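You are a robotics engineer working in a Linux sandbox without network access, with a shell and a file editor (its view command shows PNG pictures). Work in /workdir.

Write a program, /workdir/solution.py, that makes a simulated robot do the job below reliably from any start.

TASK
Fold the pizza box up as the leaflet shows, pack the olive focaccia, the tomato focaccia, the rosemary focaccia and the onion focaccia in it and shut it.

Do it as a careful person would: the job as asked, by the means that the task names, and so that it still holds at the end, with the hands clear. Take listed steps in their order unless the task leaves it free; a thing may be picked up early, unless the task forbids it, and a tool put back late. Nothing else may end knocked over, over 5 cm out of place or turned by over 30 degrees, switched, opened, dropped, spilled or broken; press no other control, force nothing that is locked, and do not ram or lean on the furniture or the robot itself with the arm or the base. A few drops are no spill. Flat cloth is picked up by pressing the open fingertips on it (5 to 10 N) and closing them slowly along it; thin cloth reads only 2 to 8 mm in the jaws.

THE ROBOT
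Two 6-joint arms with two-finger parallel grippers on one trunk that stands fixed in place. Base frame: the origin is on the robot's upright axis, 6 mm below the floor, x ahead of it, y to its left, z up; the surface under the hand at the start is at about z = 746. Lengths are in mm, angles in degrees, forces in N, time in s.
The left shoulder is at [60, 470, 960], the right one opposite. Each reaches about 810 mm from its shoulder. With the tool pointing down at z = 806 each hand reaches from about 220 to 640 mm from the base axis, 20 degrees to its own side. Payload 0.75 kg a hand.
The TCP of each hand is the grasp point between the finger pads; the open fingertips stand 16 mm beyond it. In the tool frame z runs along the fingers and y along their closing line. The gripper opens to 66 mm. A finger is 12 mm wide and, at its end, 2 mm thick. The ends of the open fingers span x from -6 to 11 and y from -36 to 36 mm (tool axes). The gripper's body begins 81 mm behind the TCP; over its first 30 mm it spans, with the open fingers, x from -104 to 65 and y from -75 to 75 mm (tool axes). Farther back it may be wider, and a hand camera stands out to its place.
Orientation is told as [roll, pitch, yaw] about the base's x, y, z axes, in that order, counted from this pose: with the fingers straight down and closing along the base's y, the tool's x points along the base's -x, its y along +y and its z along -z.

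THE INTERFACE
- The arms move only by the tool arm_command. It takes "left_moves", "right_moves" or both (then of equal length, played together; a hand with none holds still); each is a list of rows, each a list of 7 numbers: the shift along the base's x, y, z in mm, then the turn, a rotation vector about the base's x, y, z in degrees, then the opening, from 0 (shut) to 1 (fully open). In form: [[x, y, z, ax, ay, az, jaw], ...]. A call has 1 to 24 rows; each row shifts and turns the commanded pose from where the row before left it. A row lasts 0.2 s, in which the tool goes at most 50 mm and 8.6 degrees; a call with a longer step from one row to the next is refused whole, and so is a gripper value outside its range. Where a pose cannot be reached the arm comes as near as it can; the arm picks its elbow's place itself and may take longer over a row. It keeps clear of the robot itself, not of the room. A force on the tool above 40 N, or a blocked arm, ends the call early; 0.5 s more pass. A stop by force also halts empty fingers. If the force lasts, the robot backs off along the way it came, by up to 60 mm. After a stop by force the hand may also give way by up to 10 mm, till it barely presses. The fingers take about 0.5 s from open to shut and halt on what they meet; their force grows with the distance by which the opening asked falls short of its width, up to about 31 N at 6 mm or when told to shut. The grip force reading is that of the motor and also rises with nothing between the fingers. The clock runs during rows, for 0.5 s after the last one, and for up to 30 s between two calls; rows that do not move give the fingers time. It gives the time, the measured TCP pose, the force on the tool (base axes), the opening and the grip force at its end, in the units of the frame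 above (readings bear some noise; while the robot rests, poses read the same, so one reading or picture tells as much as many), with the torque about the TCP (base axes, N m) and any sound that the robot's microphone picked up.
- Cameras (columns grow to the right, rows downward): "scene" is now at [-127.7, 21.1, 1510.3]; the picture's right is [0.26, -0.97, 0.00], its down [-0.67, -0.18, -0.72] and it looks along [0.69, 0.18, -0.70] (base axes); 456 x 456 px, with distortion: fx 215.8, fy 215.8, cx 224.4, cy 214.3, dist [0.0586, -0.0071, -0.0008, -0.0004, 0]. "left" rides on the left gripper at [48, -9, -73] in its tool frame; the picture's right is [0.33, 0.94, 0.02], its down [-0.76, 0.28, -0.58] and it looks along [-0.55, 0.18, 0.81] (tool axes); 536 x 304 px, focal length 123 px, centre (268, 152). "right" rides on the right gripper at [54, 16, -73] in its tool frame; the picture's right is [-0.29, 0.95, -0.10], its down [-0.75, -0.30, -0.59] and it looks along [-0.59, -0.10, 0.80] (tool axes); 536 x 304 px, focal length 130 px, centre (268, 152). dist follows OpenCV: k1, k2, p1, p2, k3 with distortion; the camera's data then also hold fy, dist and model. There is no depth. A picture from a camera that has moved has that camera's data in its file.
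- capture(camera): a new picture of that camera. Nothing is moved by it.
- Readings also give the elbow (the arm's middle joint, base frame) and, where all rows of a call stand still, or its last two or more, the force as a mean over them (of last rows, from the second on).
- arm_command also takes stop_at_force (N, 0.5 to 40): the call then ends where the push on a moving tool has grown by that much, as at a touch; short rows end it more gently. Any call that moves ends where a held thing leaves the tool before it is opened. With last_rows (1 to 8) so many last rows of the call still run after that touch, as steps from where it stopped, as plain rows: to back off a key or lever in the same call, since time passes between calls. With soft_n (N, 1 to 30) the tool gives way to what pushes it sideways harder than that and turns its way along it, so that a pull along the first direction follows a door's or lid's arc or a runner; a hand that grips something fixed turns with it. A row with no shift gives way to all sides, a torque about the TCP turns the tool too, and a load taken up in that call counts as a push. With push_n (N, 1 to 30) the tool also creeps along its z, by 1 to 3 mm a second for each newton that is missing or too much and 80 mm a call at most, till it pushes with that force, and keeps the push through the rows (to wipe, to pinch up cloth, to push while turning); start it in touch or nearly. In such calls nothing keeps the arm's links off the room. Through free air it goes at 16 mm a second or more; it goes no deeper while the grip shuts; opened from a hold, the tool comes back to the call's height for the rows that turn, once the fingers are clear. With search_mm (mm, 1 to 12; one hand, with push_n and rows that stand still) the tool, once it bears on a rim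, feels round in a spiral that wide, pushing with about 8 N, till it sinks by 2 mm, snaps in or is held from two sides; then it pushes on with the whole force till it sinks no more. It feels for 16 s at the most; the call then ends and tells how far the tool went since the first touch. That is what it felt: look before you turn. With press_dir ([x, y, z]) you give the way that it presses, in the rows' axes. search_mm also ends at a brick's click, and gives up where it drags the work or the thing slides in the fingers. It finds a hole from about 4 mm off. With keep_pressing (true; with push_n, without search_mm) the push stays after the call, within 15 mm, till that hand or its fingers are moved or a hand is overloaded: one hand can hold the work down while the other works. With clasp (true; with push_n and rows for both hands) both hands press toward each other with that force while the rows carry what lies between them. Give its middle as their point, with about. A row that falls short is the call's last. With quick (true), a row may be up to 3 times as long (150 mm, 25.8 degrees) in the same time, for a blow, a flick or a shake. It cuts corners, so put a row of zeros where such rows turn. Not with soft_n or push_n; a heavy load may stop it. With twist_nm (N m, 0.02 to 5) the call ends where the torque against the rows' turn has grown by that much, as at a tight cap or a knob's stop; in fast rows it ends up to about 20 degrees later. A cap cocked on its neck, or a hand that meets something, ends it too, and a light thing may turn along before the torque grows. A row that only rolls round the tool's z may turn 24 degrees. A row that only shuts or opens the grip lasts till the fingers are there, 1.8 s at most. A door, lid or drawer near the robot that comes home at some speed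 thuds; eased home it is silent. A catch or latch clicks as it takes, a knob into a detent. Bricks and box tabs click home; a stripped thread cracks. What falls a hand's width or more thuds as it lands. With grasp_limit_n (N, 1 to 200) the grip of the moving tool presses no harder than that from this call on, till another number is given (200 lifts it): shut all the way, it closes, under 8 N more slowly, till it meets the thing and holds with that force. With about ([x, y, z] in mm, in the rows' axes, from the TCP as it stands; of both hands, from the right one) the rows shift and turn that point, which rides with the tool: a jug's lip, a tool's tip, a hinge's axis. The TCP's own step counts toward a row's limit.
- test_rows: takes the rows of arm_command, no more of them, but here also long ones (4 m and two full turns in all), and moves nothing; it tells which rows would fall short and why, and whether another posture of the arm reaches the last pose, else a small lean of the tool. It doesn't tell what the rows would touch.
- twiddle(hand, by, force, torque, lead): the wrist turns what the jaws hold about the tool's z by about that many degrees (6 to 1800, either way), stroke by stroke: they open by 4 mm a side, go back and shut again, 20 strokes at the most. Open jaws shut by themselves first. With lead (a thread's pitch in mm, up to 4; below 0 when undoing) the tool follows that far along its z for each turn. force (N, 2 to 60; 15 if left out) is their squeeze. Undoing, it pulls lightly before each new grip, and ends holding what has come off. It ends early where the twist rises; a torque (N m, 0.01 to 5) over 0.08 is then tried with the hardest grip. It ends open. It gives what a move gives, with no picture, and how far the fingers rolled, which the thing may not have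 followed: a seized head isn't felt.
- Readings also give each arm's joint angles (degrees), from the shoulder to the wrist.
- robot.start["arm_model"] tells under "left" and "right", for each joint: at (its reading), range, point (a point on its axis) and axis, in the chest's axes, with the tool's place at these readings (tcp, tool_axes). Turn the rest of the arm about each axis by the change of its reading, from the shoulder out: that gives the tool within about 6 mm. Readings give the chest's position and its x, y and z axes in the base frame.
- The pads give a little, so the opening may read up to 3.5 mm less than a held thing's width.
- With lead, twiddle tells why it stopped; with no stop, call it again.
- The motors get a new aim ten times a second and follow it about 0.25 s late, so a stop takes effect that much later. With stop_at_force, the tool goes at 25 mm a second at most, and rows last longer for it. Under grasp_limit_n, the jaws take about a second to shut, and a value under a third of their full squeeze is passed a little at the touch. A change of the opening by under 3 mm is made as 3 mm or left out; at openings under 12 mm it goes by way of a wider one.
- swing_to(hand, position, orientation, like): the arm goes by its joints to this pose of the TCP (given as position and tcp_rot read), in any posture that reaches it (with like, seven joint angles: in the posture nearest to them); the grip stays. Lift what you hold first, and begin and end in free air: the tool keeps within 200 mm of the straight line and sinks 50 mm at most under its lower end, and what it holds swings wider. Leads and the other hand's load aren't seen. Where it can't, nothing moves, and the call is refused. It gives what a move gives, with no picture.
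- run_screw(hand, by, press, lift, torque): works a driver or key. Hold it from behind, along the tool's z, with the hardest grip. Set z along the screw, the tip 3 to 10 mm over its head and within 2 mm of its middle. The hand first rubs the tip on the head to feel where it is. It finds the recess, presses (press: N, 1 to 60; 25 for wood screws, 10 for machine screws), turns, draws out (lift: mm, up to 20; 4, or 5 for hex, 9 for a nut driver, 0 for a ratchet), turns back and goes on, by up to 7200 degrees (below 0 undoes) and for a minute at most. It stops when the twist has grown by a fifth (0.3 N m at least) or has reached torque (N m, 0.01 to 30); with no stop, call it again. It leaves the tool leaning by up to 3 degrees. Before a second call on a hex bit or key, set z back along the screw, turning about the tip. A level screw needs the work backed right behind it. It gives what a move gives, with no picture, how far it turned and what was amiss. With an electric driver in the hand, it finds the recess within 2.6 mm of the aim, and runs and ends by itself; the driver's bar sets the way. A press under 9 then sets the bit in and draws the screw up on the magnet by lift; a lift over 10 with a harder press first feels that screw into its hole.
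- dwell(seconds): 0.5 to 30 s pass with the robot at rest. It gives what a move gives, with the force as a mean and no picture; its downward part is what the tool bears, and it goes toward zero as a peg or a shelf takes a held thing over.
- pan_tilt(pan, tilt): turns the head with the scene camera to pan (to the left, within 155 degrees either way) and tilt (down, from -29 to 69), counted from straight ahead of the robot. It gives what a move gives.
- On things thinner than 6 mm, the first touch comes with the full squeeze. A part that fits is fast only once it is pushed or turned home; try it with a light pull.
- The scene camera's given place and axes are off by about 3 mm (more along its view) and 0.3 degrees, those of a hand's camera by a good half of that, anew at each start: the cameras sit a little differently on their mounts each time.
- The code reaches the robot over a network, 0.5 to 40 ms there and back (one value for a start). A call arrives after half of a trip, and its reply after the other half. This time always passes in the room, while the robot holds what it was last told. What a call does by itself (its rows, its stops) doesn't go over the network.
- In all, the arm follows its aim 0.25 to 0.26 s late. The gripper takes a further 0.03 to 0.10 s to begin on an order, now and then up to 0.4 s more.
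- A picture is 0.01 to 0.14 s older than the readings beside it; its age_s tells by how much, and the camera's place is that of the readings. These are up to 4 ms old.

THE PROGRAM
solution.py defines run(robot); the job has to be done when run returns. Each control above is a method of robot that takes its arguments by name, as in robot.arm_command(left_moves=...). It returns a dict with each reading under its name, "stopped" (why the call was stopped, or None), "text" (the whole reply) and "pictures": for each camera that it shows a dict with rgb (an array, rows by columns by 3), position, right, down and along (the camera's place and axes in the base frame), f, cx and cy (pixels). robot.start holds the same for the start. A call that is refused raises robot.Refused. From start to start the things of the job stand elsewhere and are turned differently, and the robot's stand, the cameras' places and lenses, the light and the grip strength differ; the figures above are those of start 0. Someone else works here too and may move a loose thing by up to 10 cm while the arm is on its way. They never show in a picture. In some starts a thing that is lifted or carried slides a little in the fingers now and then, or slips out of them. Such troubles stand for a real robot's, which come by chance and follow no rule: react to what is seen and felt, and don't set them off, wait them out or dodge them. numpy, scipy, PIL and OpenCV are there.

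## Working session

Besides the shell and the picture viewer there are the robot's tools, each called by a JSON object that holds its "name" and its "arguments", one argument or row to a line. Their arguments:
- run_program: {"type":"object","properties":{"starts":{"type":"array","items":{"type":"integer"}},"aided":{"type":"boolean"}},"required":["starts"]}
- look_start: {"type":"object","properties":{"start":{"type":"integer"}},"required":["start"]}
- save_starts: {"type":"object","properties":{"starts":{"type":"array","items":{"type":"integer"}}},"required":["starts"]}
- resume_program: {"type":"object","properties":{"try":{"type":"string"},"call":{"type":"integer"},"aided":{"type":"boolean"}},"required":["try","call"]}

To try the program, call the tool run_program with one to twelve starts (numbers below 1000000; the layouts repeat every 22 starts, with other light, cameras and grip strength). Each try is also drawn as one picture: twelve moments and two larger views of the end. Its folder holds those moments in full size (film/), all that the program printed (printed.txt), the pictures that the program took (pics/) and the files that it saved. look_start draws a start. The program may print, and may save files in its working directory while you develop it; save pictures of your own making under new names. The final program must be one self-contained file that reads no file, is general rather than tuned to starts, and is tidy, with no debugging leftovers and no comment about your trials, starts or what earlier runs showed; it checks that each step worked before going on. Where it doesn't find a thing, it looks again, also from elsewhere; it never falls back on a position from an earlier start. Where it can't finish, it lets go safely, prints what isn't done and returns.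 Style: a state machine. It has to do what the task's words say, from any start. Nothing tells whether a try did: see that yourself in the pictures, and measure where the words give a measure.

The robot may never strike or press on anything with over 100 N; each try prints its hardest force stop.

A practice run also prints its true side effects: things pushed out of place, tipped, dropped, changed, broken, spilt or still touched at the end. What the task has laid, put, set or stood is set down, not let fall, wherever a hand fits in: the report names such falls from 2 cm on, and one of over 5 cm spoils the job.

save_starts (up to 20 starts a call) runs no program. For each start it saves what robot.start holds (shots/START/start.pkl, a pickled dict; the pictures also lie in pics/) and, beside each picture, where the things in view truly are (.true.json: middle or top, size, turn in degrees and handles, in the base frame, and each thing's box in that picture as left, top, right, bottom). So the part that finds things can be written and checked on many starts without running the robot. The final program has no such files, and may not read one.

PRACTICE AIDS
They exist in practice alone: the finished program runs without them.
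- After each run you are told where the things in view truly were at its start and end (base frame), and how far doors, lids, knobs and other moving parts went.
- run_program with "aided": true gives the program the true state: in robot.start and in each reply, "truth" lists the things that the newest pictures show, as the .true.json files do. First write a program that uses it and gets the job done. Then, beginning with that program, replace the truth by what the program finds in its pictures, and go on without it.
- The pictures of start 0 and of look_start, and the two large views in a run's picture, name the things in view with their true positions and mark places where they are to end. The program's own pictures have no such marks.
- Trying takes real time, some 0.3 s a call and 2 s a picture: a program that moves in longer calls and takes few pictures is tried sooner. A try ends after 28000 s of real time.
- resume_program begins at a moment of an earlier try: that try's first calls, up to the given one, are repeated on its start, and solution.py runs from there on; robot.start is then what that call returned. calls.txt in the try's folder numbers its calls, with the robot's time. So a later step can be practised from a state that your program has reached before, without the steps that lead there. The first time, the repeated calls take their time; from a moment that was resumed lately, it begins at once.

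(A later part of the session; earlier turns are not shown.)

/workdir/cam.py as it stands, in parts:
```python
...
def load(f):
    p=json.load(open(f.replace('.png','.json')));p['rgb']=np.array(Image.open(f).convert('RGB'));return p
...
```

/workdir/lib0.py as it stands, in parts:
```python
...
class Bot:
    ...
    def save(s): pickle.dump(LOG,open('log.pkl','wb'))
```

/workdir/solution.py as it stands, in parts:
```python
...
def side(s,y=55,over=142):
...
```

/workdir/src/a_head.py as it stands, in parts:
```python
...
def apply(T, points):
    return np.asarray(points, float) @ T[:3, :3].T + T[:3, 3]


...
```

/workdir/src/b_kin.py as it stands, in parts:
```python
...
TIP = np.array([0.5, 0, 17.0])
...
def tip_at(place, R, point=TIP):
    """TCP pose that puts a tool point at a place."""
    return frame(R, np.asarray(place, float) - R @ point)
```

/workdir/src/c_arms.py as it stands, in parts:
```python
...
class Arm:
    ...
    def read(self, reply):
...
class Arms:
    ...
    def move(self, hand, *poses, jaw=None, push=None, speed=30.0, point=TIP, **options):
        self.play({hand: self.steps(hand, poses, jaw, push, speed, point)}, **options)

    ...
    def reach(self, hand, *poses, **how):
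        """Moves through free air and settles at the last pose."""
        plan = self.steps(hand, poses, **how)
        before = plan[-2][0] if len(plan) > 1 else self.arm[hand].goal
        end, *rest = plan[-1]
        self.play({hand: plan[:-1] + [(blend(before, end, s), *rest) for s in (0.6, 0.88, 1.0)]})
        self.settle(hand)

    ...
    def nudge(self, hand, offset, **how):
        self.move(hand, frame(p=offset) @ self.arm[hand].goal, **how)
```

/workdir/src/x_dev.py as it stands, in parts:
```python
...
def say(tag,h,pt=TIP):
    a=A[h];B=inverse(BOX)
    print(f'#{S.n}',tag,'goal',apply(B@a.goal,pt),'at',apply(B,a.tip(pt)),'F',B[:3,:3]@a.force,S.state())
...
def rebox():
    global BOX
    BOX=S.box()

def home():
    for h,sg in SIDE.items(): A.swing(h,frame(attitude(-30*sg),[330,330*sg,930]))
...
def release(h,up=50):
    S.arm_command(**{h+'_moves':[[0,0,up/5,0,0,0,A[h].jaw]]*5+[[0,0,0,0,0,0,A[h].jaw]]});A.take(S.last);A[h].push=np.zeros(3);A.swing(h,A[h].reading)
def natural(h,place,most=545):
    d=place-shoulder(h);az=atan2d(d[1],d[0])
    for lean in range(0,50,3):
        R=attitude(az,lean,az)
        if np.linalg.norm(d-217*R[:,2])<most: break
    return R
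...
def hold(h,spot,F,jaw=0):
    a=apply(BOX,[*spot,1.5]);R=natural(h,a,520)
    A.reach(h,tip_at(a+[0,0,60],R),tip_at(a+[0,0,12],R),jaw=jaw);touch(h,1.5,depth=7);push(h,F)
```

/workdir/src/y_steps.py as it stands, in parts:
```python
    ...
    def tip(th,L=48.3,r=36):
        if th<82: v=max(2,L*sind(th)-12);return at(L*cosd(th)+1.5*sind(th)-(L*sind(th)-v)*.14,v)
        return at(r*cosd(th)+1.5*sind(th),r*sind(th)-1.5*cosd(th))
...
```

```bash
cd /workdir; cat src/x_dev.py src/y_steps.py mk.sh show.sh mont.py cam.py; ls runs | tail -5; ls runs/$(ls runs | tail -1)
```

```text
import pickle
np.set_printoptions(precision=1,suppress=True,linewidth=200)
SH={'front wall':'F','wall top':'T','inner wall':'I','left front ear':'lfe','right front ear':'rfe','left side':'LS','right side':'RS','back wall':'B','left back ear':'lbe','right back ear':'rbe','lid':'lid','left lid wing':'lw','right lid wing':'rw','lid flap':'flap'}
PIV={'F':(0,-81.5),'LS':(-101.5,0),'RS':(101.5,0),'B':(0,81.5)}
class Spy:
    def __init__(s,r): s.r=r;s.start=r.start;s.Refused=r.Refused;s.last=r.start;s.truth=r.start.get('truth');s.log=[];s.n=0
    def __getattr__(s,n):
        def f(**kw):
            o=getattr(s.r,n)(**kw);s.n+=1
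            if 'left_position' in o: s.last=o
            if 'truth' in o: s.truth=o['truth']
            for k,v in o.items():
                if not any(w in k for w in('left_','right_','chest','head','allow','truth','pictures','text','taken')) and k not in('t','stopped'): print('   !!',s.n,k,v) if n!='test_rows' else 0
            s.log.append((n,kw,o,s.last));return o
        return f
    def box(s):
        T={t['name']:t for t in s.truth};b=T['pizza box'];A=[(0,0)];B=[b['centre'][:2]]
        for n,t in T.items():
            k=SH.get(n[10:])
            if k in PIV: A.append(PIV[k]);B.append(t['pivot'][:2])
        A=np.array(A);B=np.array(B);a=A-A.mean(0);c=B-B.mean(0)
        y=atan2d((a[:,0]*c[:,1]-a[:,1]*c[:,0]).sum(),(a*c).sum()) if len(A)>2 else b['yaw']
        return frame(rz(y),[*(B.mean(0)-rz(y)[:2,:2]@A.mean(0)),b['centre'][2]-.3])
    def ang(s): return {SH[t['name'][10:]]:t['now'] for t in s.truth if 'now' in t}
    def state(s):
        b=[t for t in s.truth if t['name']=='pizza box']
        return (f"{b[0]['centre']} y{b[0]['yaw']:.0f} t{b[0]['tilt']:.0f} " if b else '')+' '.join(f'{k}={v:.1f}' for k,v in sorted(s.ang().items()) if abs(v)>=.3)
def V(*v): return BOX[:3,:3]@np.array(v,float)
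def say(tag,h,pt=TIP):
    a=A[h];B=inverse(BOX)
    print(f'#{S.n}',tag,'goal',apply(B@a.goal,pt),'at',apply(B,a.tip(pt)),'F',B[:3,:3]@a.force,S.state())
def run(robot):
    global S,A,BOX
    S=Spy(robot);A=Arms(S)
    A['left'].zero=np.array([0.52,0.64,-0.39,-2.88,1.02,0.08]);A['right'].zero=np.array([0.21,-0.8,0.96,0.22,-1.66,-4.16])
    for h in SIDE: A[h].anchor();A[h].jaw=min(1,A[h].width/66)
    try: BOX=S.box()
    except Exception: S.capture(camera='scene');BOX=S.box()
    try: trial()
    finally: pickle.dump(S.log,open('log.pkl','wb'))
def P(p,yaw,lean=0,toward=0,point=TIP): return BOX@tip_at(p,attitude(yaw,lean,toward),point)
def press(h,F=3,step=2,n=15):
    a=A[h];z0=(a.tip()-apply(a.goal,TIP))[2]
    for i in range(n):
        A.nudge(h,[0,0,-step],speed=2)
        if (a.tip()-apply(a.goal,TIP))[2]-z0>F: break
    return a.tip()[2]-BOX[2,3]

def push(h,F):
    A.move(h,push=BOX[:3,:3]@np.array(F,float))
def pad(s,jaw=1): return TIP+[0,s*33*jaw,0]
def rebox():
    global BOX
    BOX=S.box()

def home():
    for h,sg in SIDE.items(): A.swing(h,frame(attitude(-30*sg),[330,330*sg,930]))
def touch(h,z,point=TIP,depth=5,keep=1):
    a=A[h]
    A.nudge(h,[0,0,BOX[2,3]+z-depth-apply(a.goal,point)[2]],speed=3)
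    zz=a.tip(point)[2]
    A.nudge(h,[0,0,zz-keep-apply(a.goal,point)[2]]) if 0 else None
    a.goal=frame(p=[0,0,zz-keep-apply(a.goal,point)[2]])@a.goal;a.aim=joints_for(h,a.goal)-a.zero
    return zz-BOX[2,3]
def release(h,up=50):
    S.arm_command(**{h+'_moves':[[0,0,up/5,0,0,0,A[h].jaw]]*5+[[0,0,0,0,0,0,A[h].jaw]]});A.take(S.last);A[h].push=np.zeros(3);A.swing(h,A[h].reading)
def natural(h,place,most=545):
    d=place-shoulder(h);az=atan2d(d[1],d[0])
    for lean in range(0,50,3):
        R=attitude(az,lean,az)
        if np.linalg.norm(d-217*R[:,2])<most: break
    return R
def drag(G,spots={'left':[0,190],'right':[0,-50]},F=5):
    rebox()
    for h,s in spots.items():
        a,b=apply(BOX,[*s,1.5]),apply(G,[*s,1.5]);R=natural(h,max(a,b,key=lambda p:np.linalg.norm(p-shoulder(h))))
        A.reach(h,tip_at(a+[0,0,50],R),tip_at(a+[0,0,12],R),jaw=0);touch(h,1.5,depth=7);push(h,[0,0,-F])
    for i in range(3):
        rebox();D=G@inverse(BOX)
        if np.linalg.norm(G[:2,3]-BOX[:2,3])<6 and abs(turn_vector(D[:3,:3])[2])<2: break
        n=int(np.linalg.norm(G[:2,3]-BOX[:2,3])/10)+4
        A.play({h:[(frame(p=(apply(blend(BOX,G,k/n)@inverse(BOX),apply(A[h].goal,TIP))-apply(A[h].goal,TIP))*[1,1,0])@A[h].goal,0,A[h].push) for k in range(1,n+1)] for h in spots});print('drag',S.state())
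    for h in spots: letgo(h)
    rebox()
def letgo(h,up=60):
    a=A[h];A.move(h,frame(p=[0,0,2])@a.pose,push=[0,0,0]);A.nudge(h,[0,0,up],speed=12)
def hold(h,spot,F,jaw=0):
    a=apply(BOX,[*spot,1.5]);R=natural(h,a,520)
    A.reach(h,tip_at(a+[0,0,60],R),tip_at(a+[0,0,12],R),jaw=jaw);touch(h,1.5,depth=7);push(h,F)
Z3=np.zeros(3)
def pry(h,Q,pt,n,hinge,L,N,T,top,key):
    n=np.array(n,float);hinge=np.array(hinge,float)
    at=lambda u,v:Q(hinge+u*n+v*EZ)
    A.reach(h,at(L+9,65),jaw=1,push=Z3);A.reach(h,at(L+9,7))
    z=touch(h,0,pt,9)
    A.move(h,at(L-2,z-1),speed=2,push=V(*(-3*n-EZ)));p=apply(inverse(BOX),A[h].tip(pt));hinge=p-L*n
    g='left' if h=='right' else 'right';H=A[g].push;L0=L
    A.play({h:A.steps(h,[at(L,-1)],push=V(*(-N*n))),g:A.steps(g,[],push=H+V(*(.55*N*n)))});lead=2;out=[]
    for th in np.linspace(0,top,6)[1:]:
        t=T*min(1,th/15);d=n*cosd(th)+EZ*sind(th);m=EZ*cosd(th)-n*sind(th)
        A.move(h,Q(hinge+L*d+lead*m),speed=3,push=V(*(-N*d+t*m)));p=apply(inverse(BOX),A[h].tip(pt))-hinge
        lead=np.clip(lead-.7*p@m,0,10);out.append(f'{p@d-L:.0f},{p@m:.0f}:{S.ang()[key]:.0f}')
        if p@d<L-12: break
        L=max(L0-15,min(L,p@d+4))
    else: S.dwell(seconds=2)
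    A.play({h:A.steps(h,[at(L0+12,L*sind(top)*.6)],push=Z3,speed=6),g:A.steps(g,[],push=H)});print('pry',z.round(1),out,S.state());return z
def side(s,y=55,over=142):
    h='left';pt=pad(-s);key='RS' if s>0 else 'LS';n=s*EX
    Q=lambda p:BOX@tip_at(p,attitude(90,8,90+90*s),pt)
    for i in range(3):
        rebox();z=pry(h,Q,pt,n,[101.5*s,15,0],48.3,13,5.5,40,key)
        if S.ang()[key]>9: break
    else: raise Trouble('pry')
    rebox();at=lambda u,v:Q([s*(101.5+u),y,v+z+1.5])
    def tip(th,L=48.3,r=36):
        if th<82: v=max(2,L*sind(th)-12);return at(L*cosd(th)+1.5*sind(th)-(L*sind(th)-v)*.14,v)
        return at(r*cosd(th)+1.5*sind(th),r*sind(th)-1.5*cosd(th))
    load=lambda th:V(*(6.5*(EZ*cosd(th)-n*sind(th))-np.clip((60-th)/8,0,5)*(n*cosd(th)+EZ*sind(th))))
    t0=S.ang()[key];A.reach(h,at(56,2));A.move(h,tip(t0),push=V(*(-6*n)),speed=3)
    ths=[t0,30,50,70,90,110,130,over,over]
    for th,e in zip(ths[1:],A.follow(h,[([tip((a+b)/2),tip(b)],load(b)) for a,b in zip(ths,ths[1:])],pt)): print(th,apply(inverse(BOX),A[h].tip(pt))-apply(inverse(BOX)@A[h].goal,pt),e,S.state())
    S.dwell(seconds=3);S.capture(camera=h)
    A.move(h,*[tip(t) for t in(140,120,100,82)],at(12,36),push=Z3,speed=6);A.nudge(h,[0,0,40]);print(S.state())
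def ear(h,s,e,R,over=160):
    key=('r' if s>0 else 'l')+('b' if e>0 else 'f')+'e';rebox()
    def at(ph,z=30,r=38,off=11):
        d=e*EY*cosd(ph)-s*EX*sind(ph);m=s*EX*cosd(ph)+e*EY*sind(ph)
        return BOX@tip_at(np.array([101.5*s,78*e,z])+r*d+off*m,R)
    A.reach(h,at(-22,75),jaw=0,push=Z3);A.reach(h,at(-22))
    A.move(h,*[at(p) for p in np.linspace(0,over,12)],speed=6);A.settle(h);S.dwell(seconds=3);a=S.state();S.capture(camera=h)
    A.move(h,*[at(p) for p in np.linspace(over,70,6)],at(70,75),speed=10);print(key,a,'->',S.state())
#!/bin/bash
cd /workdir; cat src/a_head.py src/b_kin.py src/c_arms.py src/x_dev.py src/y_steps.py - > solution.py; python3 -m py_compile solution.py
#!/bin/bash
cat $(ls -d /workdir/runs/* | tail -1)/printed.txt | sed 's/, 7[345][0-9].0\]/]/; s/\.0\b//g; s/  */ /g' | sed -n "${1:-1,200}p"
import sys,pickle,glob,numpy as np,cv2
from PIL import Image
d=sorted(glob.glob('/workdir/runs/*'))[-1] if len(sys.argv)<2 or sys.argv[1]=='-' else glob.glob(f'/workdir/runs/{sys.argv[1]}*')[0]
L=pickle.load(open(d+'/log.pkl','rb'));ims=[]
for i,l in enumerate(L):
    if l[0]=='capture':
        c=l[1]['camera'];im=l[2]['pictures'][c]['rgb']
        if c=='scene':
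            from cam import proj
            u,v=proj(l[2]['pictures'][c],[380,50,790])[0].astype(int);im=cv2.resize(im[v-51:v+51,max(0,u-90):u+90],(536,304),interpolation=cv2.INTER_CUBIC)
        else: im=im[::-1,::-1]
        im=(255*(im/255.)**.8).astype('uint8').copy();cv2.putText(im,f'#{i+1} {c}',(4,296),0,.55,(255,255,0),2);ims.append(im)
if len(sys.argv)>2: ims=eval('[ims[i] for i in np.r_[%s] if i<len(ims)]'%sys.argv[2])
print(d,len(ims));ims+=[ims[0]*0]*(-len(ims)%3)
Image.fromarray(np.vstack([np.hstack(ims[i:i+3]) for i in range(0,len(ims),3)])).save('/workdir/pics/m.png')
import numpy as np, cv2, pickle, json, glob
def ray(p,uv):
    uv=np.asarray(uv,float).reshape(-1,2)
    K=np.array([[p['f'],0,p['cx']],[0,p.get('fy',p['f']),p['cy']],[0,0,1]])
    d=np.array(p.get('dist',np.zeros(5)),float)
    n=cv2.undistortPoints(uv.reshape(-1,1,2),K,d).reshape(-1,2)
    A=np.array([p['right'],p['down'],p['along']])
    return np.c_[n,np.ones(len(n))]@A
def hit(p,uv,z):
    r=ray(p,uv);o=np.array(p['position'])
    return o+r*((z-o[2])/r[:,2])[:,None]
def proj(p,X):
    X=np.asarray(X,float).reshape(-1,3)
    A=np.array([p['right'],p['down'],p['along']])
    c=(X-np.array(p['position']))@A.T
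    x=c[:,0]/c[:,2];y=c[:,1]/c[:,2]
    k1,k2,p1,p2,k3=p.get('dist',np.zeros(5))
    r2=x*x+y*y;g=1+k1*r2+k2*r2*r2+k3*r2**3
    xd=x*g+2*p1*x*y+p2*(r2+2*x*x);yd=y*g+p1*(r2+2*y*y)+2*p2*x*y
    return np.c_[p['f']*xd+p['cx'],p.get('fy',p['f'])*yd+p['cy']]
def start(s): return pickle.load(open(f'/workdir/shots/{s}/start.pkl','rb'))
def truth(s):
    T={}
    for f in glob.glob(f'/workdir/shots/{s}/pics/*.true.json'):
        for t in json.load(open(f))['things']: T[t['name']]=t
    return T
from PIL import Image
def load(f):
    p=json.load(open(f.replace('.png','.json')));p['rgb']=np.array(Image.open(f).convert('RGB'));return p
def tri(obs):
    A=np.zeros((3,3));b=np.zeros(3)
    for p,uv in obs:
        r=ray(p,uv)[0];r/=np.linalg.norm(r);M=np.eye(3)-np.outer(r,r);A+=M;b+=M@np.array(p['position'])
    return np.linalg.solve(A,b)
024_start20
025_start20
026_start20
027_start20
028_start20
calls.txt
film
film.png
log.pkl
pics
printed.txt
solution.py
```

View /workdir/runs/028_start20/film.png

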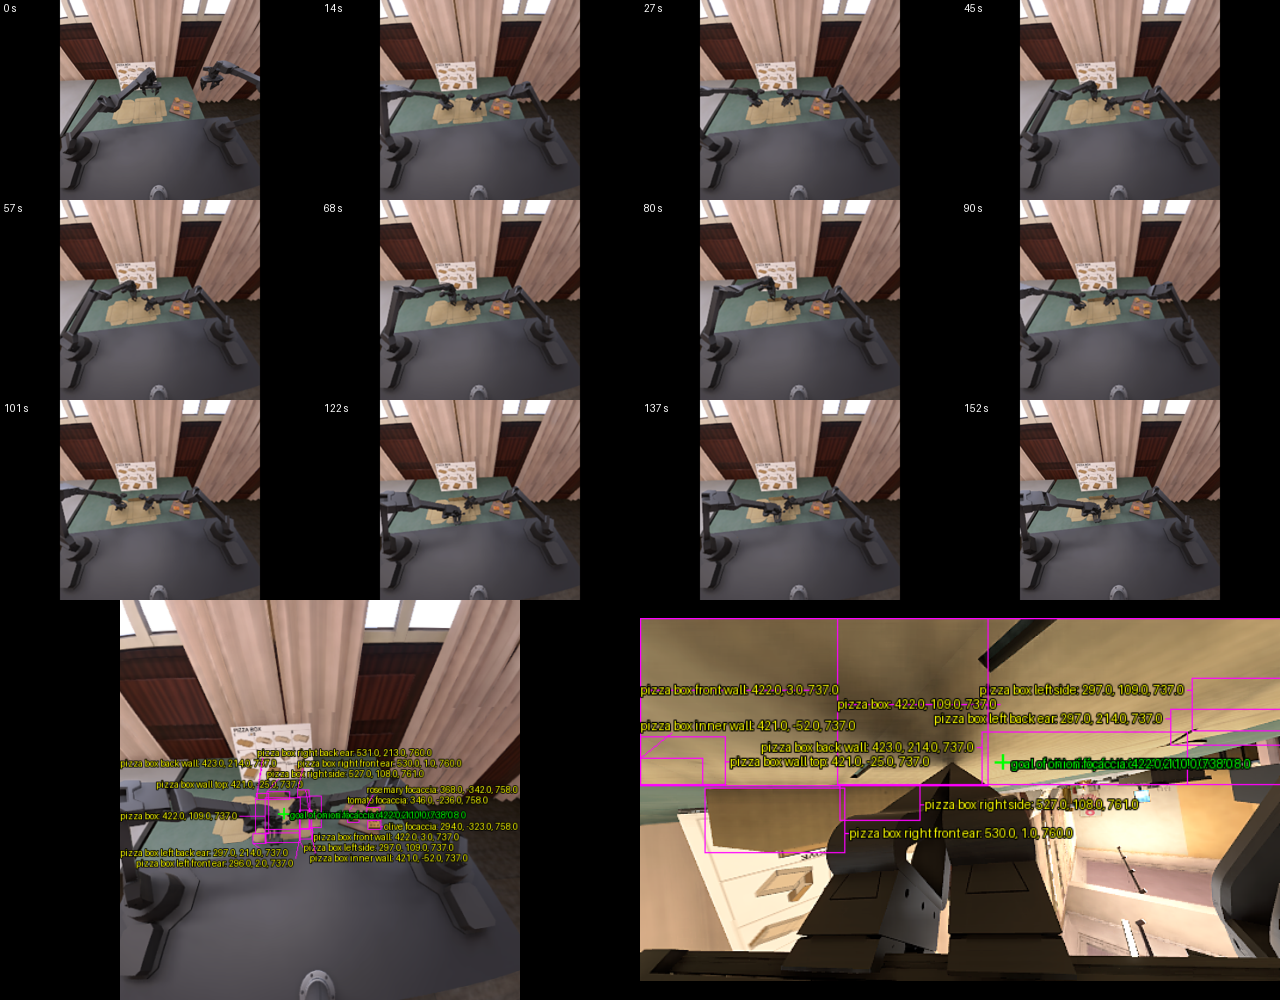

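```bash
cd /workdir; ./show.sh; cat runs/028_start20/calls.txt | sed -n '50,130p' | cut -c1-110; ls pics
```

```text
drag [399, 110] y2 t0 RS=82.5 rfe=-7.1
drag [402, 108] y1 t0 RS=82.4 rfe=-7.1
#24 hold goal [ 45. -30. 10.7] at [ 48. -26. 11.3] F [ 1.8 3.9 29.1] [402, 108] y1 t0 RS=82.4 rbe=-7.1 rfe=-7.1
pry -3.2 ['-7,2:9', '-39,19:-0'] [410, 108] y0 t0 RS=82.3 rbe=-7.1 rfe=-7.1
pry -3.3 ['-38,12:1'] [417, 108] y0 t0 LS=0.6 RS=82.2 rbe=-7.1 rfe=-7.1
pry -3.4 ['-29,11:0'] [422, 109] y0 t0 LS=0.4 RS=82.1 rbe=-7.1 rfe=-7.1
Traceback (most recent call last):
 File "solution.py", line 364, in run
 try: trial()
 ~~~~~^^
 File "solution.py", line 462, in trial
 side(-1,62);print('CALL',S.n)
 ~~~~^^^^^^^
 File "solution.py", line 438, in side
 else: raise Trouble('pry')
 ^^^^^^^^^^^^^^^^^^^^
<run_path>.Trouble: pry
50 70.5 s arm_command
51 74.0 s dwell
52 74.0 s capture
53 76.8 s arm_command
54 77.7 s arm_command
55 80.2 s arm_command
56 81.5 s arm_command
57 83.2 s arm_command
58 83.9 s swing_to
59 84.7 s swing_to
60 84.7 s capture
61 89.8 s arm_command
62 90.6 s arm_command
63 92.5 s arm_command
64 93.4 s arm_command
65 95.1 s arm_command
66 95.8 s arm_command
67 96.5 s arm_command
68 98.4 s arm_command
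69 99.3 s arm_command
70 100.6 s arm_command
71 101.9 s arm_command
72 102.8 s arm_command
73 104.3 s arm_command
74 105.2 s arm_command
75 106.7 s arm_command
76 108.8 s arm_command
77 109.5 s arm_command
78 110.2 s arm_command
79 112.1 s arm_command
80 114.6 s arm_command
81 119.4 s arm_command
82 120.7 s arm_command
83 122.4 s arm_command
84 124.1 s arm_command
85 125.4 s arm_command
86 126.7 s arm_command
87 127.8 s arm_command
88 129.3 s arm_command
89 130.6 s arm_command
90 131.3 s arm_command
91 132.6 s arm_command
92 133.3 s arm_command
93 135.0 s arm_command
94 136.8 s arm_command
95 138.1 s arm_command
96 139.4 s arm_command
97 140.9 s arm_command
98 142.2 s arm_command
99 142.9 s arm_command
100 143.6 s arm_command
101 144.9 s arm_command
102 146.6 s arm_command
103 148.3 s arm_command
104 149.6 s arm_command
105 150.9 s arm_command
106 152.4 s arm_command
a.png
m.png
```

```bash
cd /workdir; cat > lg.py <<'E'
import sys,pickle,glob,numpy as np
np.set_printoptions(precision=1,suppress=True,linewidth=220)
exec(open('src/a_head.py').read()+open('src/b_kin.py').read())
d=sorted(glob.glob('/workdir/runs/*'))[-1] if sys.argv[1]=='-' else glob.glob(f'/workdir/runs/{sys.argv[1]}*')[0]
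L=pickle.load(open(d+'/log.pkl','rb'))
for i in range(int(sys.argv[2])-1,min(len(L),int(sys.argv[3]))):
    n,kw,o,last=L[i]
    b=[t for t in o.get('truth',[]) if t['name']=='pizza box']
    an={t['name'][10:]:t['now'] for t in o.get('truth',[]) if 'now' in t and t['name'][10:] in sys.argv[4:]}
    print(i+1,n[:5],*[f"{h[0]} {np.array(last[h+'_position'])} r{np.array(last[h+'_tcp_rot'])} F{np.array(last[h+'_force'])}" if h=='left' else f"R {np.array(last[h+'_position'])} F{np.array(last[h+'_force'])}" for h in('left','right')],b[0]['centre'][:2] if b else '',list(an.values()))
E
python3 lg.py 028 24 32 'left side' | sed 's/  */ /g'; python3 - <<'E'
import pickle
L=pickle.load(open('/workdir/runs/027_start20/log.pkl','rb'));print(len(L))
E
python3 lg.py 027 1 18 'right side' | sed 's/  */ /g'
```

```text
24 arm_c l [404.6 292.2 817.2] r[ -2. -0.7 -25.4] F[-0.4 0.1 -2.6] R [444.2 70.5 752.4] F[ 1.7 3.9 29.1] [402.0, 108.0] []
25 arm_c l [271.2 117.8 825.5] r[-6.4 1.9 92.7] F[-0.7 2.6 -0.1] R [444. 70.5 752.4] F[ 1.2 2.9 30.5] [402.0, 108.0] [0.0]
26 arm_c l [270.3 119.3 767.7] r[-6.6 2.1 93.3] F[0.7 0. 1.2] R [444. 70.5 752.4] F[ 2. 3.6 29.9] [402.0, 108.0] [0.0]
27 arm_c l [269.5 120.7 757.4] r[-6.4 1.6 93.1] F[-5.7 9. 21.4] R [443.9 70.4 752.3] F[ 2.8 3.3 29.5] [402.0, 108.0] [0.0]
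28 arm_c l [280.4 117.2 757.5] r[-6.4 1.7 93.4] F[-7.8 3.5 6.6] R [443.9 70.4 752.3] F[ 1. 3.8 29.5] [402.0, 108.0] [0.0]
29 arm_c l [281.3 117.9 757.1] r[-6.2 1.8 94.4] F[-17.5 3. 4.1] R [411.7 90.7 752.5] F[ 1.2 2.2 34.6] [402.0, 108.0] [-0.0]
30 arm_c l [288.4 119.6 765.4] r[-6.6 2.4 94.7] F[-12.7 -0.4 -3.4] R [401.8 95.7 752.6] F[ 0.4 2.3 31.9] [409.0, 108.0] [9.0]
31 arm_c l [326.9 132.6 778.1] r[-8.2 3.8 98. ] F[ 0.3 0.2 -1.4] R [401.7 95.6 752.7] F[ 1.1 1.8 33.7] [410.0, 108.0] [-0.0]
32 arm_c l [269.2 116.8 777. ] r[-6.8 2.3 93.4] F[ 1.6 -1.3 -1. ] R [438.1 72.4 752.6] F[ 3.2 4.7 30.6] [410.0, 108.0] [0.0]
90
1 swing l [328. 328.6 924. ] r[ 0. 1.1 -29.8] F[ 2.5 -2. -0.3] R [ 345.1 -439.2 1008.2] F[-0.5 -1.4 -0.4] [388.0, 48.0] [0.0]
2 swing l [327.8 328.7 923.9] r[ 0. 1.1 -29.8] F[ 2.8 -2. 0.6] R [ 330.2 -332.6 929.1] F[-0.3 0.5 1.2] [388.0, 48.0] []
3 captu l [327.8 328.7 923.9] r[ 0. 1.1 -29.8] F[ 2.8 -2. 0.6] R [ 330.2 -332.6 929.1] F[-0.3 0.5 1.2] [388.0, 48.0] []
4 arm_c l [390.4 233.1 768.9] r[ -2.2 -1.1 -32.2] F[0.5 0.1 1.4] R [ 330.5 -332.3 928.6] F[ 0.9 -0.5 1.6] [388.0, 48.0] [0.0]
5 arm_c l [391.1 234.3 769.3] r[ -1.8 -1. -32.6] F[-2.2 1.6 -1.2] R [ 330.5 -332.3 928.6] F[1. 0. 1.] [388.0, 48.0] [0.0]
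6 arm_c l [392.7 232.1 771. ] r[ -2.1 -1.3 -32.4] F[ 0.4 0. -1.5] R [ 330.5 -332.3 928.6] F[ 0.5 -0.8 0.8] [388.0, 48.0] [0.0]
7 arm_c l [393.3 232.4 755.3] r[ -1.9 -1.2 -32.4] F[-5.4 5. 11.7] R [ 330.5 -332.3 928.6] F[ 1.3 -0.1 1.9] [388.0, 47.0] [0.0]
8 arm_c l [393.4 232.4 755.2] r[ -2. -1.2 -32.4] F[-3.2 2.9 13. ] R [ 330.5 -332.3 928.6] F[ 0.3 -0.2 1.1] [388.0, 47.0] [-0.0]
9 arm_c l [393.4 232.4 755.2] r[ -2. -1.2 -32.4] F[-4.1 1.6 12.1] R [378.8 -15.3 756.7] F[-1.6 -3.6 1.6] [388.0, 47.0] []
10 arm_c l [393.4 232.4 755.2] r[ -2. -1.2 -32.4] F[-4.3 3.6 10.6] R [383.7 -9.5 760.1] F[-2.3 -3.7 1.2] [388.0, 47.0] []
11 arm_c l [393.6 232.5 755.1] r[ -2. -1.3 -32.3] F[-2.6 2.2 9.7] R [387.4 -4.8 755. ] F[-6.3 -7.7 14.4] [388.0, 47.0] [0.0]
12 arm_c l [393.5 232.4 755.2] r[ -2.1 -1.3 -32.3] F[-3.8 2.9 15.2] R [386.4 -5.6 755.1] F[1.1 1.4 7.3] [388.0, 47.0] []
13 arm_c l [394.2 293.7 754.9] r[ -1.8 -1.2 -32.6] F[ 2.4 -3.5 1.5] R [400.2 45.9 755.2] F[-2.7 -7.2 9.1] [400.0, 97.0] [0.0]
14 arm_c l [392.2 307.7 754.9] r[ -1.4 -1.6 -32.5] F[ 1.8 -2.2 1.8] R [399.1 57.5 755.3] F[-2.7 -8. 10.2] [399.0, 109.0] []
15 arm_c l [390.9 308.1 757.6] r[ -1.5 -1.4 -32.4] F[ 2.9 -0.7 -1.5] R [399. 57.8 755.3] F[-1.4 -6.8 8.9] [399.0, 109.0] []
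16 arm_c l [390.3 306.5 817.7] r[ -1.7 -1.8 -32.9] F[-1. 0.2 -2.7] R [399. 57.8 755.3] F[-1.3 -6.3 8.5] [399.0, 109.0] [0.0]
17 arm_c l [390.6 306.5 818.5] r[ -1.7 -1.7 -32.9] F[-0.6 0.3 -2.5] R [400.3 57.5 757. ] F[-2.2 -3.3 0.1] [399.0, 109.0] [0.0]
18 arm_c l [390.6 306.5 818.5] r[ -1.7 -1.7 -32.9] F[-0.3 1.9 -2.1] R [400.1 55.7 817.1] F[-0.3 1.1 -1.9] [399.0, 109.0] []
```

```bash
cd /workdir; sed -n '/^def trial/,$p' solution.py; python3 - <<'E'
import pickle,numpy as np
from scipy.spatial.transform import Rotation as R
L=pickle.load(open('/workdir/runs/028_start20/log.pkl','rb'))
r=L[23][3]['right_tcp_rot'];print(r,np.degrees(np.arccos(R.from_euler('xyz',r,degrees=True).as_matrix()[2,2])))
E
sed -i 's/for lean in range(0,50,3)/for lean in range(0,37,3)/' src/x_dev.py
./mk.sh <<'E'
def trial():
    home();S.capture(camera='scene');rebox()
    hold('right',[20,-45],[0,0,-20]);say('hold','right');S.capture(camera='right')
    side(-1,62);print('CALL',S.n)
E
```

```text
def trial():
    global BOX
    release('right',60);A.swing('left',A['left'].reading);S.capture(camera='scene');rebox()
    drag(frame(rz(0),[400,110,BOX[2,3]]))
    hold('right',[45,-30],[0,0,-30]);say('hold','right')
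    side(-1,62);print('CALL',S.n)
    letgo('right',60);rebox();hold('right',[0,-165],[0,0,-20],1)
    ear('left',-1,-1,attitude(30,10,-60));letgo('right',30);rebox();hold('right',[-50,-165],[0,0,-20],1)
    ear('left',1,-1,attitude(30,20,-50));letgo('right',80);S.capture(camera='scene');S.dwell(seconds=.5);print('CALL',S.n)
[4.4, -47.0, 48.7] 47.15726795358704
```

{"name": "resume_program", "arguments": {
  "try": "027_start20",
  "call": 56,
  "aided": true
}}

```text
start 20: the program crashed; ended at 138 s after 41 calls; force stops 0; side effects: focaccia box is still touched; picture: runs/029_start20/film.png
truly, at the start (base frame, mm): pizza box middle [388.0, 48.0, 737.0], turned -1.0 degrees; olive focaccia middle [294.0, -323.0, 758.0], turned -96.0 degrees; pizza box inside top [388.0, 49.0, 738.0], turned -1.0 degrees; tomato focaccia middle [346.0, -236.0, 758.0], turned -102.0 degrees; rosemary focaccia middle [368.0, -342.0, 758.0], turned 90.0 degrees; onion focaccia middle [452.0, -270.0, 758.0], turned -172.0 degrees; pizza box front wall middle [386.0, -58.0, 737.0], turned to -0.0 degrees (shut 90.0, open 0.0); pizza box wall top middle [385.0, -86.0, 737.0], turned to -0.0 degrees (shut 90.0, open 0.0); pizza box left side middle [262.0, 50.0, 737.0], turned to 0.0 degrees (shut 90.0, open 0.0); pizza box left front ear middle [260.0, -57.0, 737.0], turned to -0.0 degrees (shut 90.0, open 0.0); pizza box inner wall middle [385.0, -112.0, 737.0], turned to -0.0 degrees (shut 90.0, open 0.0); pizza box back wall middle [390.0, 153.0, 737.0], turned to -0.0 degrees (shut 90.0, open 0.0); pizza box right side middle [513.0, 45.0, 737.0], turned to 0.0 degrees (shut 90.0, open 0.0); pizza box right front ear middle [511.0, -62.0, 737.0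], turned to -0.0 degrees (shut 90.0, open 0.0); serving board middle [365.0, -292.0, 742.0], turned -119.0 degrees; pizza box left back ear middle [264.0, 155.0, 737.0], turned to 0.0 degrees (shut 90.0, open 0.0)
truly, at the end (base frame, mm): pizza box middle [433.0, 114.0, 737.0], turned -11.0 degrees; olive focaccia middle [294.0, -323.0, 758.0], turned -96.0 degrees; pizza box inside top [434.0, 116.0, 738.0], turned -11.0 degrees; tomato focaccia middle [346.0, -236.0, 758.0], turned -102.0 degrees; rosemary focaccia middle [368.0, -342.0, 758.0], turned 90.0 degrees; onion focaccia middle [452.0, -270.0, 758.0], turned -172.0 degrees; pizza box left side middle [310.0, 138.0, 737.0], turned to 0.0 degrees (shut 90.0, open 0.0); pizza box front wall middle [413.0, 10.0, 737.0], turned to 0.1 degrees (shut 90.0, open 0.0); pizza box wall top middle [408.0, -17.0, 737.0], turned to -0.0 degrees (shut 90.0, open 0.0); pizza box inner wall middle [403.0, -43.0, 737.0], turned to -0.0 degrees (shut 90.0, open 0.0); pizza box left back ear middle [330.0, 241.0, 737.0], turned to 0.0 degrees (shut 90.0, open 0.0); pizza box left front ear middle [290.0, 32.0, 737.0], turned to 0.1 degrees (shut 90.0, open 0.0); pizza box right side middle [536.0, 94.0, 761.0], turned to 82.1 degrees (shut 90.0, open 0.0); pizza box right front ear middle [519.0, -12.0, 760.0], turned to -7.1 degrees (shut 90.0, open 0.0); pizza box back wall middle [453.0, 218.0, 737.0], turned to 0.0 degrees (shut 90.0, open 0.0); pizza box right back ear middle [559.0, 197.0, 760.0], turned to -7.1 degrees (shut 90.0, open 0.0)
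truly, parts that move: pizza box front wall turns from 90 (shut) to 0 (open) degrees: -0 at the start, -0 to 0.1 on the way, 0.1 at the end; pizza box wall top turns from 90 (shut) to 0 (open) degrees: -0 at the start, -0 to -0 on the way, -0 at the end; pizza box left side turns from 90 (shut) to 0 (open) degrees: 0 at the start, 0 to 7.1 on the way, 0 at the end; pizza box left front ear turns from 90 (shut) to 0 (open) degrees: -0 at the start, -0 to 0.1 on the way, 0.1 at the end; pizza box inner wall turns from 90 (shut) to 0 (open) degrees: -0 at the start, -0 to -0 on the way, -0 at the end; pizza box back wall turns from 90 (shut) to 0 (open) degrees: -0 at the start, -0 to -0 on the way, 0 at the end; pizza box right side turns from 90 (shut) to 0 (open) degrees: 0 at the start, 0 to 82.5 on the way, 82.1 at the end; pizza box right front ear turns from 90 (shut) to 0 (open) degrees: -0 at the start, -7.1 to -0 on the way, -7.1 at the end
#8 hold goal [ 20. -45.   9.] at [ 24.9 -41.5  10.2] F [ 4.   5.8 16.8] [400.0, 115.0, 737.0] y3 t0 RS=82.5 rbe=-7.1 rfe=-7.1
pry -3.3 ['-9,0:7', '-37,21:0'] [413.0, 116.0, 737.0] y-2 t0 RS=82.3 rbe=-7.1 rfe=-7.1
pry -3.6 ['-7,0:7', '-37,20:0'] [424.0, 115.0, 737.0] y-7 t0 RS=82.2 rbe=-7.1 rfe=-7.1
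pry -3.5 ['-6,-0:6', '-34,22:0'] [433.0, 114.0, 737.0] y-11 t0 RS=82.1 rbe=-7.1 rfe=-7.1
Traceback (most recent call last):
  File "solution.py", line 364, in run
    try: trial()
         ~~~~~^^
  File "solution.py", line 460, in trial
    side(-1,62);print('CALL',S.n)
    ~~~~^^^^^^^
  File "solution.py", line 438, in side
    else: raise Trouble('pry')
          ^^^^^^^^^^^^^^^^^^^^
<run_path>.Trouble: pry
```

```bash
cd /workdir; python3 lg.py 029 4 17 'left side' | sed 's/  */ /g'; python3 - <<'E'
import pickle,numpy as np,cv2
from PIL import Image
L=pickle.load(open('/workdir/runs/029_start20/log.pkl','rb'))
print(L[8][3]['text'][:1500])
im=L[8][2]['pictures']['right']['rgb'][::-1,::-1]
Image.fromarray(cv2.resize(im,None,fx=2,fy=2,interpolation=cv2.INTER_CUBIC)).save('pics/a.png')
E
```

```text
4 arm_c l [328.4 328.6 923.4] r[ -0.1 1.2 -29.8] F[ 2.8 -1.8 0.2] R [413. 56. 757.2] F[-2.5 -3.4 0.9] [398.0, 112.0] [0.0]
5 arm_c l [328.4 328.6 923.4] r[ -0.1 1.2 -29.8] F[ 2.5 -1.5 -0.1] R [416.1 54.5 756.7] F[-3.2 -4. 2.1] [398.0, 112.0] [0.0]
6 arm_c l [328.4 328.6 923.4] r[ -0.1 1.2 -29.8] F[ 2.2 -1.3 0. ] R [417.9 55.1 757.7] F[-2.3 -3.5 1.1] [398.0, 112.0] [0.0]
7 arm_c l [328.4 328.6 923.4] r[ -0.1 1.2 -29.8] F[ 2.4 -1.7 -0.2] R [422.2 62.3 754.1] F[-3.6 -6. 10. ] [401.0, 117.0] [0.0]
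8 arm_c l [328.4 328.6 923.4] r[ -0.1 1.2 -29.8] F[ 2.1 -1.1 -0.8] R [420.5 60.3 754.5] F[ 3.7 6. 16.8] [400.0, 115.0] [0.0]
9 captu l [328.4 328.6 923.4] r[ -0.1 1.2 -29.8] F[ 2.1 -1.1 -0.8] R [420.5 60.3 754.5] F[ 3.7 6. 16.8] [400.0, 115.0] [0.0]
10 arm_c l [268. 120.6 823.9] r[-6.5 1.8 95.4] F[-0.8 2.2 0.7] R [420.5 60.3 754.4] F[ 3.9 5.4 17.5] [400.0, 115.0] [0.0]
11 arm_c l [267.8 118.3 826. ] r[-6.4 2.4 95.7] F[ 1. -2.1 -1.2] R [420.5 60.2 754.4] F[ 3.2 4.2 16.3] [400.0, 115.0] [0.0]
12 arm_c l [267.4 120.2 826.4] r[-6.3 1.9 95.5] F[ 1.1 -2.2 -0.5] R [420.5 60.2 754.4] F[ 4.2 3.8 17.9] [400.0, 115.0] [0.0]
13 arm_c l [267.4 122.4 766.3] r[-6.6 1.6 96. ] F[0. 0.3 0.8] R [420.5 60.2 754.4] F[ 4.5 4.3 17.5] [399.0, 115.0] [0.0]
14 arm_c l [268.7 118.4 767.9] r[-6.6 2.2 95.9] F[-0.4 0.6 0.8] R [420.5 60.2 754.4] F[ 3.1 4.4 18.7] [399.0, 115.0] [0.0]
15 arm_c l [269.3 119.8 767.6] r[-6.9 1.9 95.5] F[ 0.7 -2.6 -0.9] R [420.5 60.2 754.4] F[ 4. 4.7 18.3] [399.0, 115.0] [0.0]
16 arm_c l [269.6 121.2 757.5] r[-6.7 2. 95.6] F[-3.4 5.5 17. ] R [420.5 60.2 754.4] F[ 5.2 5. 15.1] [399.0, 115.0] [0.0]
17 arm_c l [277.3 120.8 757.6] r[-6.6 1.6 95.5] F[-7.3 3.8 5.3] R [420.5 60.2 754.4] F[ 5.2 3.2 16.7] [399.0, 115.0] [0.0]
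t: 94.8
left_position: [328.4, 328.6, 923.4]
left_tcp_rot: [-0.1, 1.2, -29.8]
left_force: [2.1, -1.1, -0.8]
left_torque: [0.01, 0.04, 0.06]
left_grip_width: 65.8
left_grip_force: 0.0
left_joint angles: [27.8, -3.3, 0.0, 121.1, 0.0, 63.4, -2.1]
left_elbow: [97.1, 450.0, 1263.0]
right_position: [420.5, 60.3, 754.5]
right_tcp_rot: [2.8, -35.4, 50.7]
right_force: [3.7, 6.0, 16.8]
right_torque: [0.2, -0.19, 0.06]
right_grip_width: 0.0
right_grip_force: 25.8
right_joint angles: [55.8, 54.2, 0.0, 70.4, -0.5, 19.9, 4.6]
right_elbow: [216.0, -239.9, 1087.0]
right joints allow a turn about the tool's z of: [170.0, -180.0]
chest position: [-0.1, -0.0, 960.0]
chest axes: [[1.0, 0.0, 0.0001], [0.0, 1.0, -0.0001], [-0.0001, 0.0001, 1.0]]
head pan, tilt: [-6.8, 50.0]
```

View /workdir/pics/a.png

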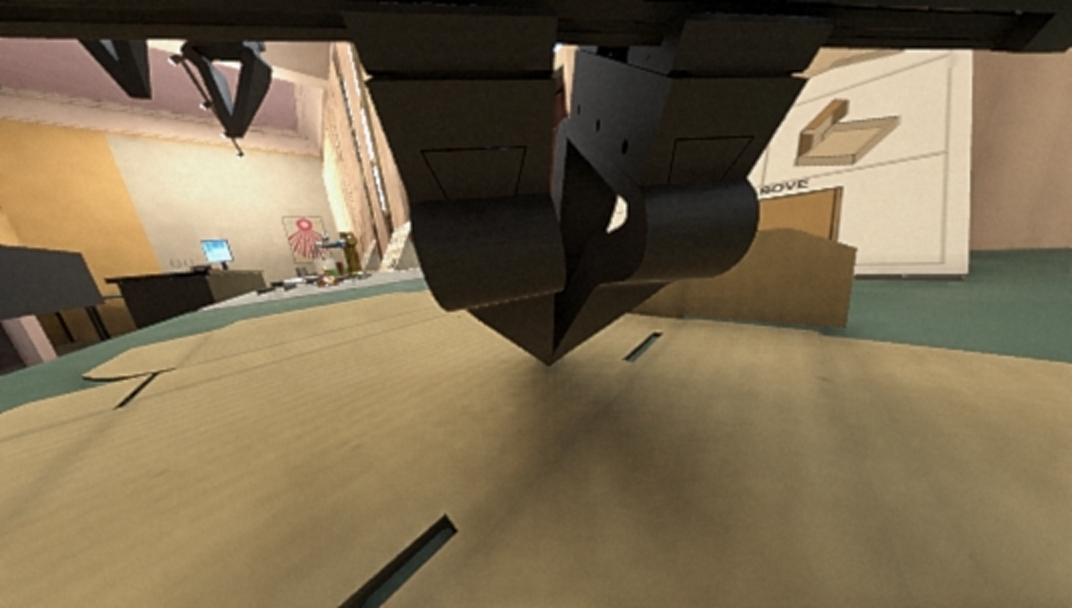

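```bash
cd /workdir; python3 lg.py 029 17 22 'left side' | sed 's/  */ /g'; python3 lg.py 027 25 42 'right side' | sed 's/  */ /g'
```

```text
17 arm_c l [277.3 120.8 757.6] r[-6.6 1.6 95.5] F[-7.3 3.8 5.3] R [420.5 60.2 754.4] F[ 5.2 3.2 16.7] [399.0, 115.0] [0.0]
18 arm_c l [278.8 123. 757.6] r[-6.5 2.1 96.6] F[-13.8 -2.6 2.1] R [419.4 59.2 754.4] F[10.6 1.2 17.6] [400.0, 115.0] [-0.0]
19 arm_c l [286. 132.4 763.1] r[-6.4 0.8 97.3] F[-11.9 0.2 -3.9] R [417.7 58.9 754.3] F[10.1 1.1 16.3] [407.0, 116.0] [6.6]
20 arm_c l [324.4 137.8 780.2] r[-7.8 3.2 99.7] F[ 0.2 -0.7 -1.4] R [416.9 58.6 754.6] F[ 8.7 -1.9 20.9] [413.0, 116.0] [0.0]
21 arm_c l [266.2 119.2 777.5] r[-7.1 2.2 95.7] F[ 0.8 -1.9 -1.4] R [416.6 59.1 754.3] F[-1.9 -3.5 20.9] [413.0, 116.0] [0.0]
22 arm_c l [284.3 131.8 828.1] r[-7. 2.6 90.2] F[-0.3 0.9 -2.1] R [416.6 59.1 754.3] F[-3. -4.1 21.4] [413.0, 116.0] [0.0]
25 arm_c l [529.4 166. 830.9] r[ 8.2 3.2 91.7] F[-6. 4.1 -0.2] R [407.7 57.9 754.1] F[ 0.9 8.3 24.2] [401.0, 113.0] [0.0]
26 arm_c l [529. 165.5 828.9] r[ 8.4 3. 91.8] F[-5.6 3.3 0.3] R [407.7 57.9 754.1] F[ 0.4 8.1 25.2] [401.0, 113.0] [0.0]
27 arm_c l [529. 165.3 769.4] r[ 8.6 2.8 92.1] F[-1.2 1.2 1.1] R [407.7 57.9 754.1] F[ 1. 9. 24.9] [401.0, 113.0] [0.0]
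28 arm_c l [529.6 164.3 757.7] r[ 8.3 2.9 92.1] F[-5.8 3.6 4.3] R [407.7 57.9 754.1] F[ 2.4 9.4 23.8] [401.0, 113.0] [0.0]
29 arm_c l [518.5 163.7 757.6] r[ 8.2 2.7 92.2] F[ 8.4 -2.3 1.1] R [407.7 57.9 754.1] F[ 0.1 8.7 24.8] [401.0, 113.0] [0.0]
30 arm_c l [516.3 163.6 758. ] r[ 8.5 2.5 92.2] F[9. 4.3 0.2] R [407.1 57.4 754.1] F[-2.6 3.9 28. ] [400.0, 112.0] [0.0]
31 arm_c l [513.1 165.4 761.4] r[ 8.8 2. 92.1] F[14. 2.2 -2.7] R [406.2 56.6 754. ] F[-6.2 0.5 30.4] [398.0, 111.0] [3.7]
32 arm_c l [511.8 165.4 769.5] r[ 9. 1.7 92.3] F[16. 1.6 -3. ] R [406.1 56.6 754. ] F[-6.4 2. 29.8] [398.0, 111.0] [13.5]
33 arm_c l [509.4 165.6 777. ] r[ 9.1 1.6 92.1] F[16.2 1.4 -1.2] R [406. 56.6 754. ] F[-5.4 0.5 29.9] [397.0, 111.0] [22.6]
34 arm_c l [506.3 165.4 782.9] r[ 8.9 1.7 92.1] F[16.9 1.2 1.3] R [406. 56.6 754. ] F[-5.3 0.3 29. ] [397.0, 111.0] [30.5]
35 arm_c l [503.2 165.3 787.9] r[ 8.7 1.8 92. ] F[16.8 1.8 4. ] R [406. 56.6 754. ] F[-4.6 1.1 28.8] [397.0, 111.0] [37.7]
36 dwell l [503. 165.3 788. ] r[ 8.7 1.8 91.9] F[15.2 2.3 3.1] R [406. 56.5 754. ] F[-5.1 0.5 28.8] [397.0, 111.0] [37.8]
37 arm_c l [530.2 165.8 776.7] r[ 8.4 2.8 92. ] F[-5.7 3. 0.5] R [406. 56.5 754. ] F[-2.7 4.7 26.4] [397.0, 111.0] [16.2]
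38 arm_c l [523.3 168.9 758.6] r[ 8.5 2.7 94.4] F[ 5.9 -3.4 -2.1] R [406. 56.5 754. ] F[-2.3 4.5 26.1] [397.0, 111.0] [16.2]
39 arm_c l [520.5 168. 759.2] r[ 9.2 2.7 94.6] F[-0.6 0.5 -1.2] R [406. 56.5 754. ] F[-2.1 4.2 26.8] [397.0, 111.0] [16.2]
40 arm_c l [524.6 165.8 761.9] r[ 8.2 3.2 94.5] F[-1.3 1. -1.2] R [406. 56.5 754. ] F[-1.1 3.5 26.1] [397.0, 111.0] [16.2]
41 arm_c l [507.5 156.6 762.5] r[ 8.1 3. 93.3] F[ 8.5 -1.7 -0.6] R [406. 56.5 754. ] F[-1.8 3.9 28.5] [397.0, 111.0] [21.4]
42 arm_c l [502.3 156.4 773.2] r[ 8.3 2.9 93.2] F[ 9.1 -3.3 -2.7] R [406. 56.5 754. ] F[-2.8 3.1 28.5] [397.0, 111.0] [35.6]
```

```bash
cd /workdir; python3 - <<'E'
s=open('src/x_dev.py').read()
i=s.index('def hold(')
s=s[:i]+'''def hold(h,spot,F,jaw=0):
    a=apply(BOX,[*spot,1.5]);R=natural(h,a,520)
    A.reach(h,tip_at(a+[0,0,70],R),tip_at(a+[0,0,22],R),jaw=jaw)
    A.nudge(h,[0,0,-20],speed=5);z=A[h].tip()[2]
    for i in range(4):
        if z-apply(A[h].goal,TIP)[2]>4: break
        A.nudge(h,[0,0,-5],speed=3);z=A[h].tip()[2]
    A.nudge(h,[0,0,z-1-apply(A[h].goal,TIP)[2]],push=[0,0,-F])
    for i in range(2):
        e=F-A[h].force[2]
        if e>3: A.move(h,push=A[h].push-[0,0,.8*e])
'''
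open('src/x_dev.py','w').write(s)
E
./mk.sh <<'E'
def trial():
    release('right',60);home();S.capture(camera='scene');rebox()
    hold('right',[0,-40],29);say('hold','right')
    side(-1,62);print('CALL',S.n)
E
```

```text
(no output)
```

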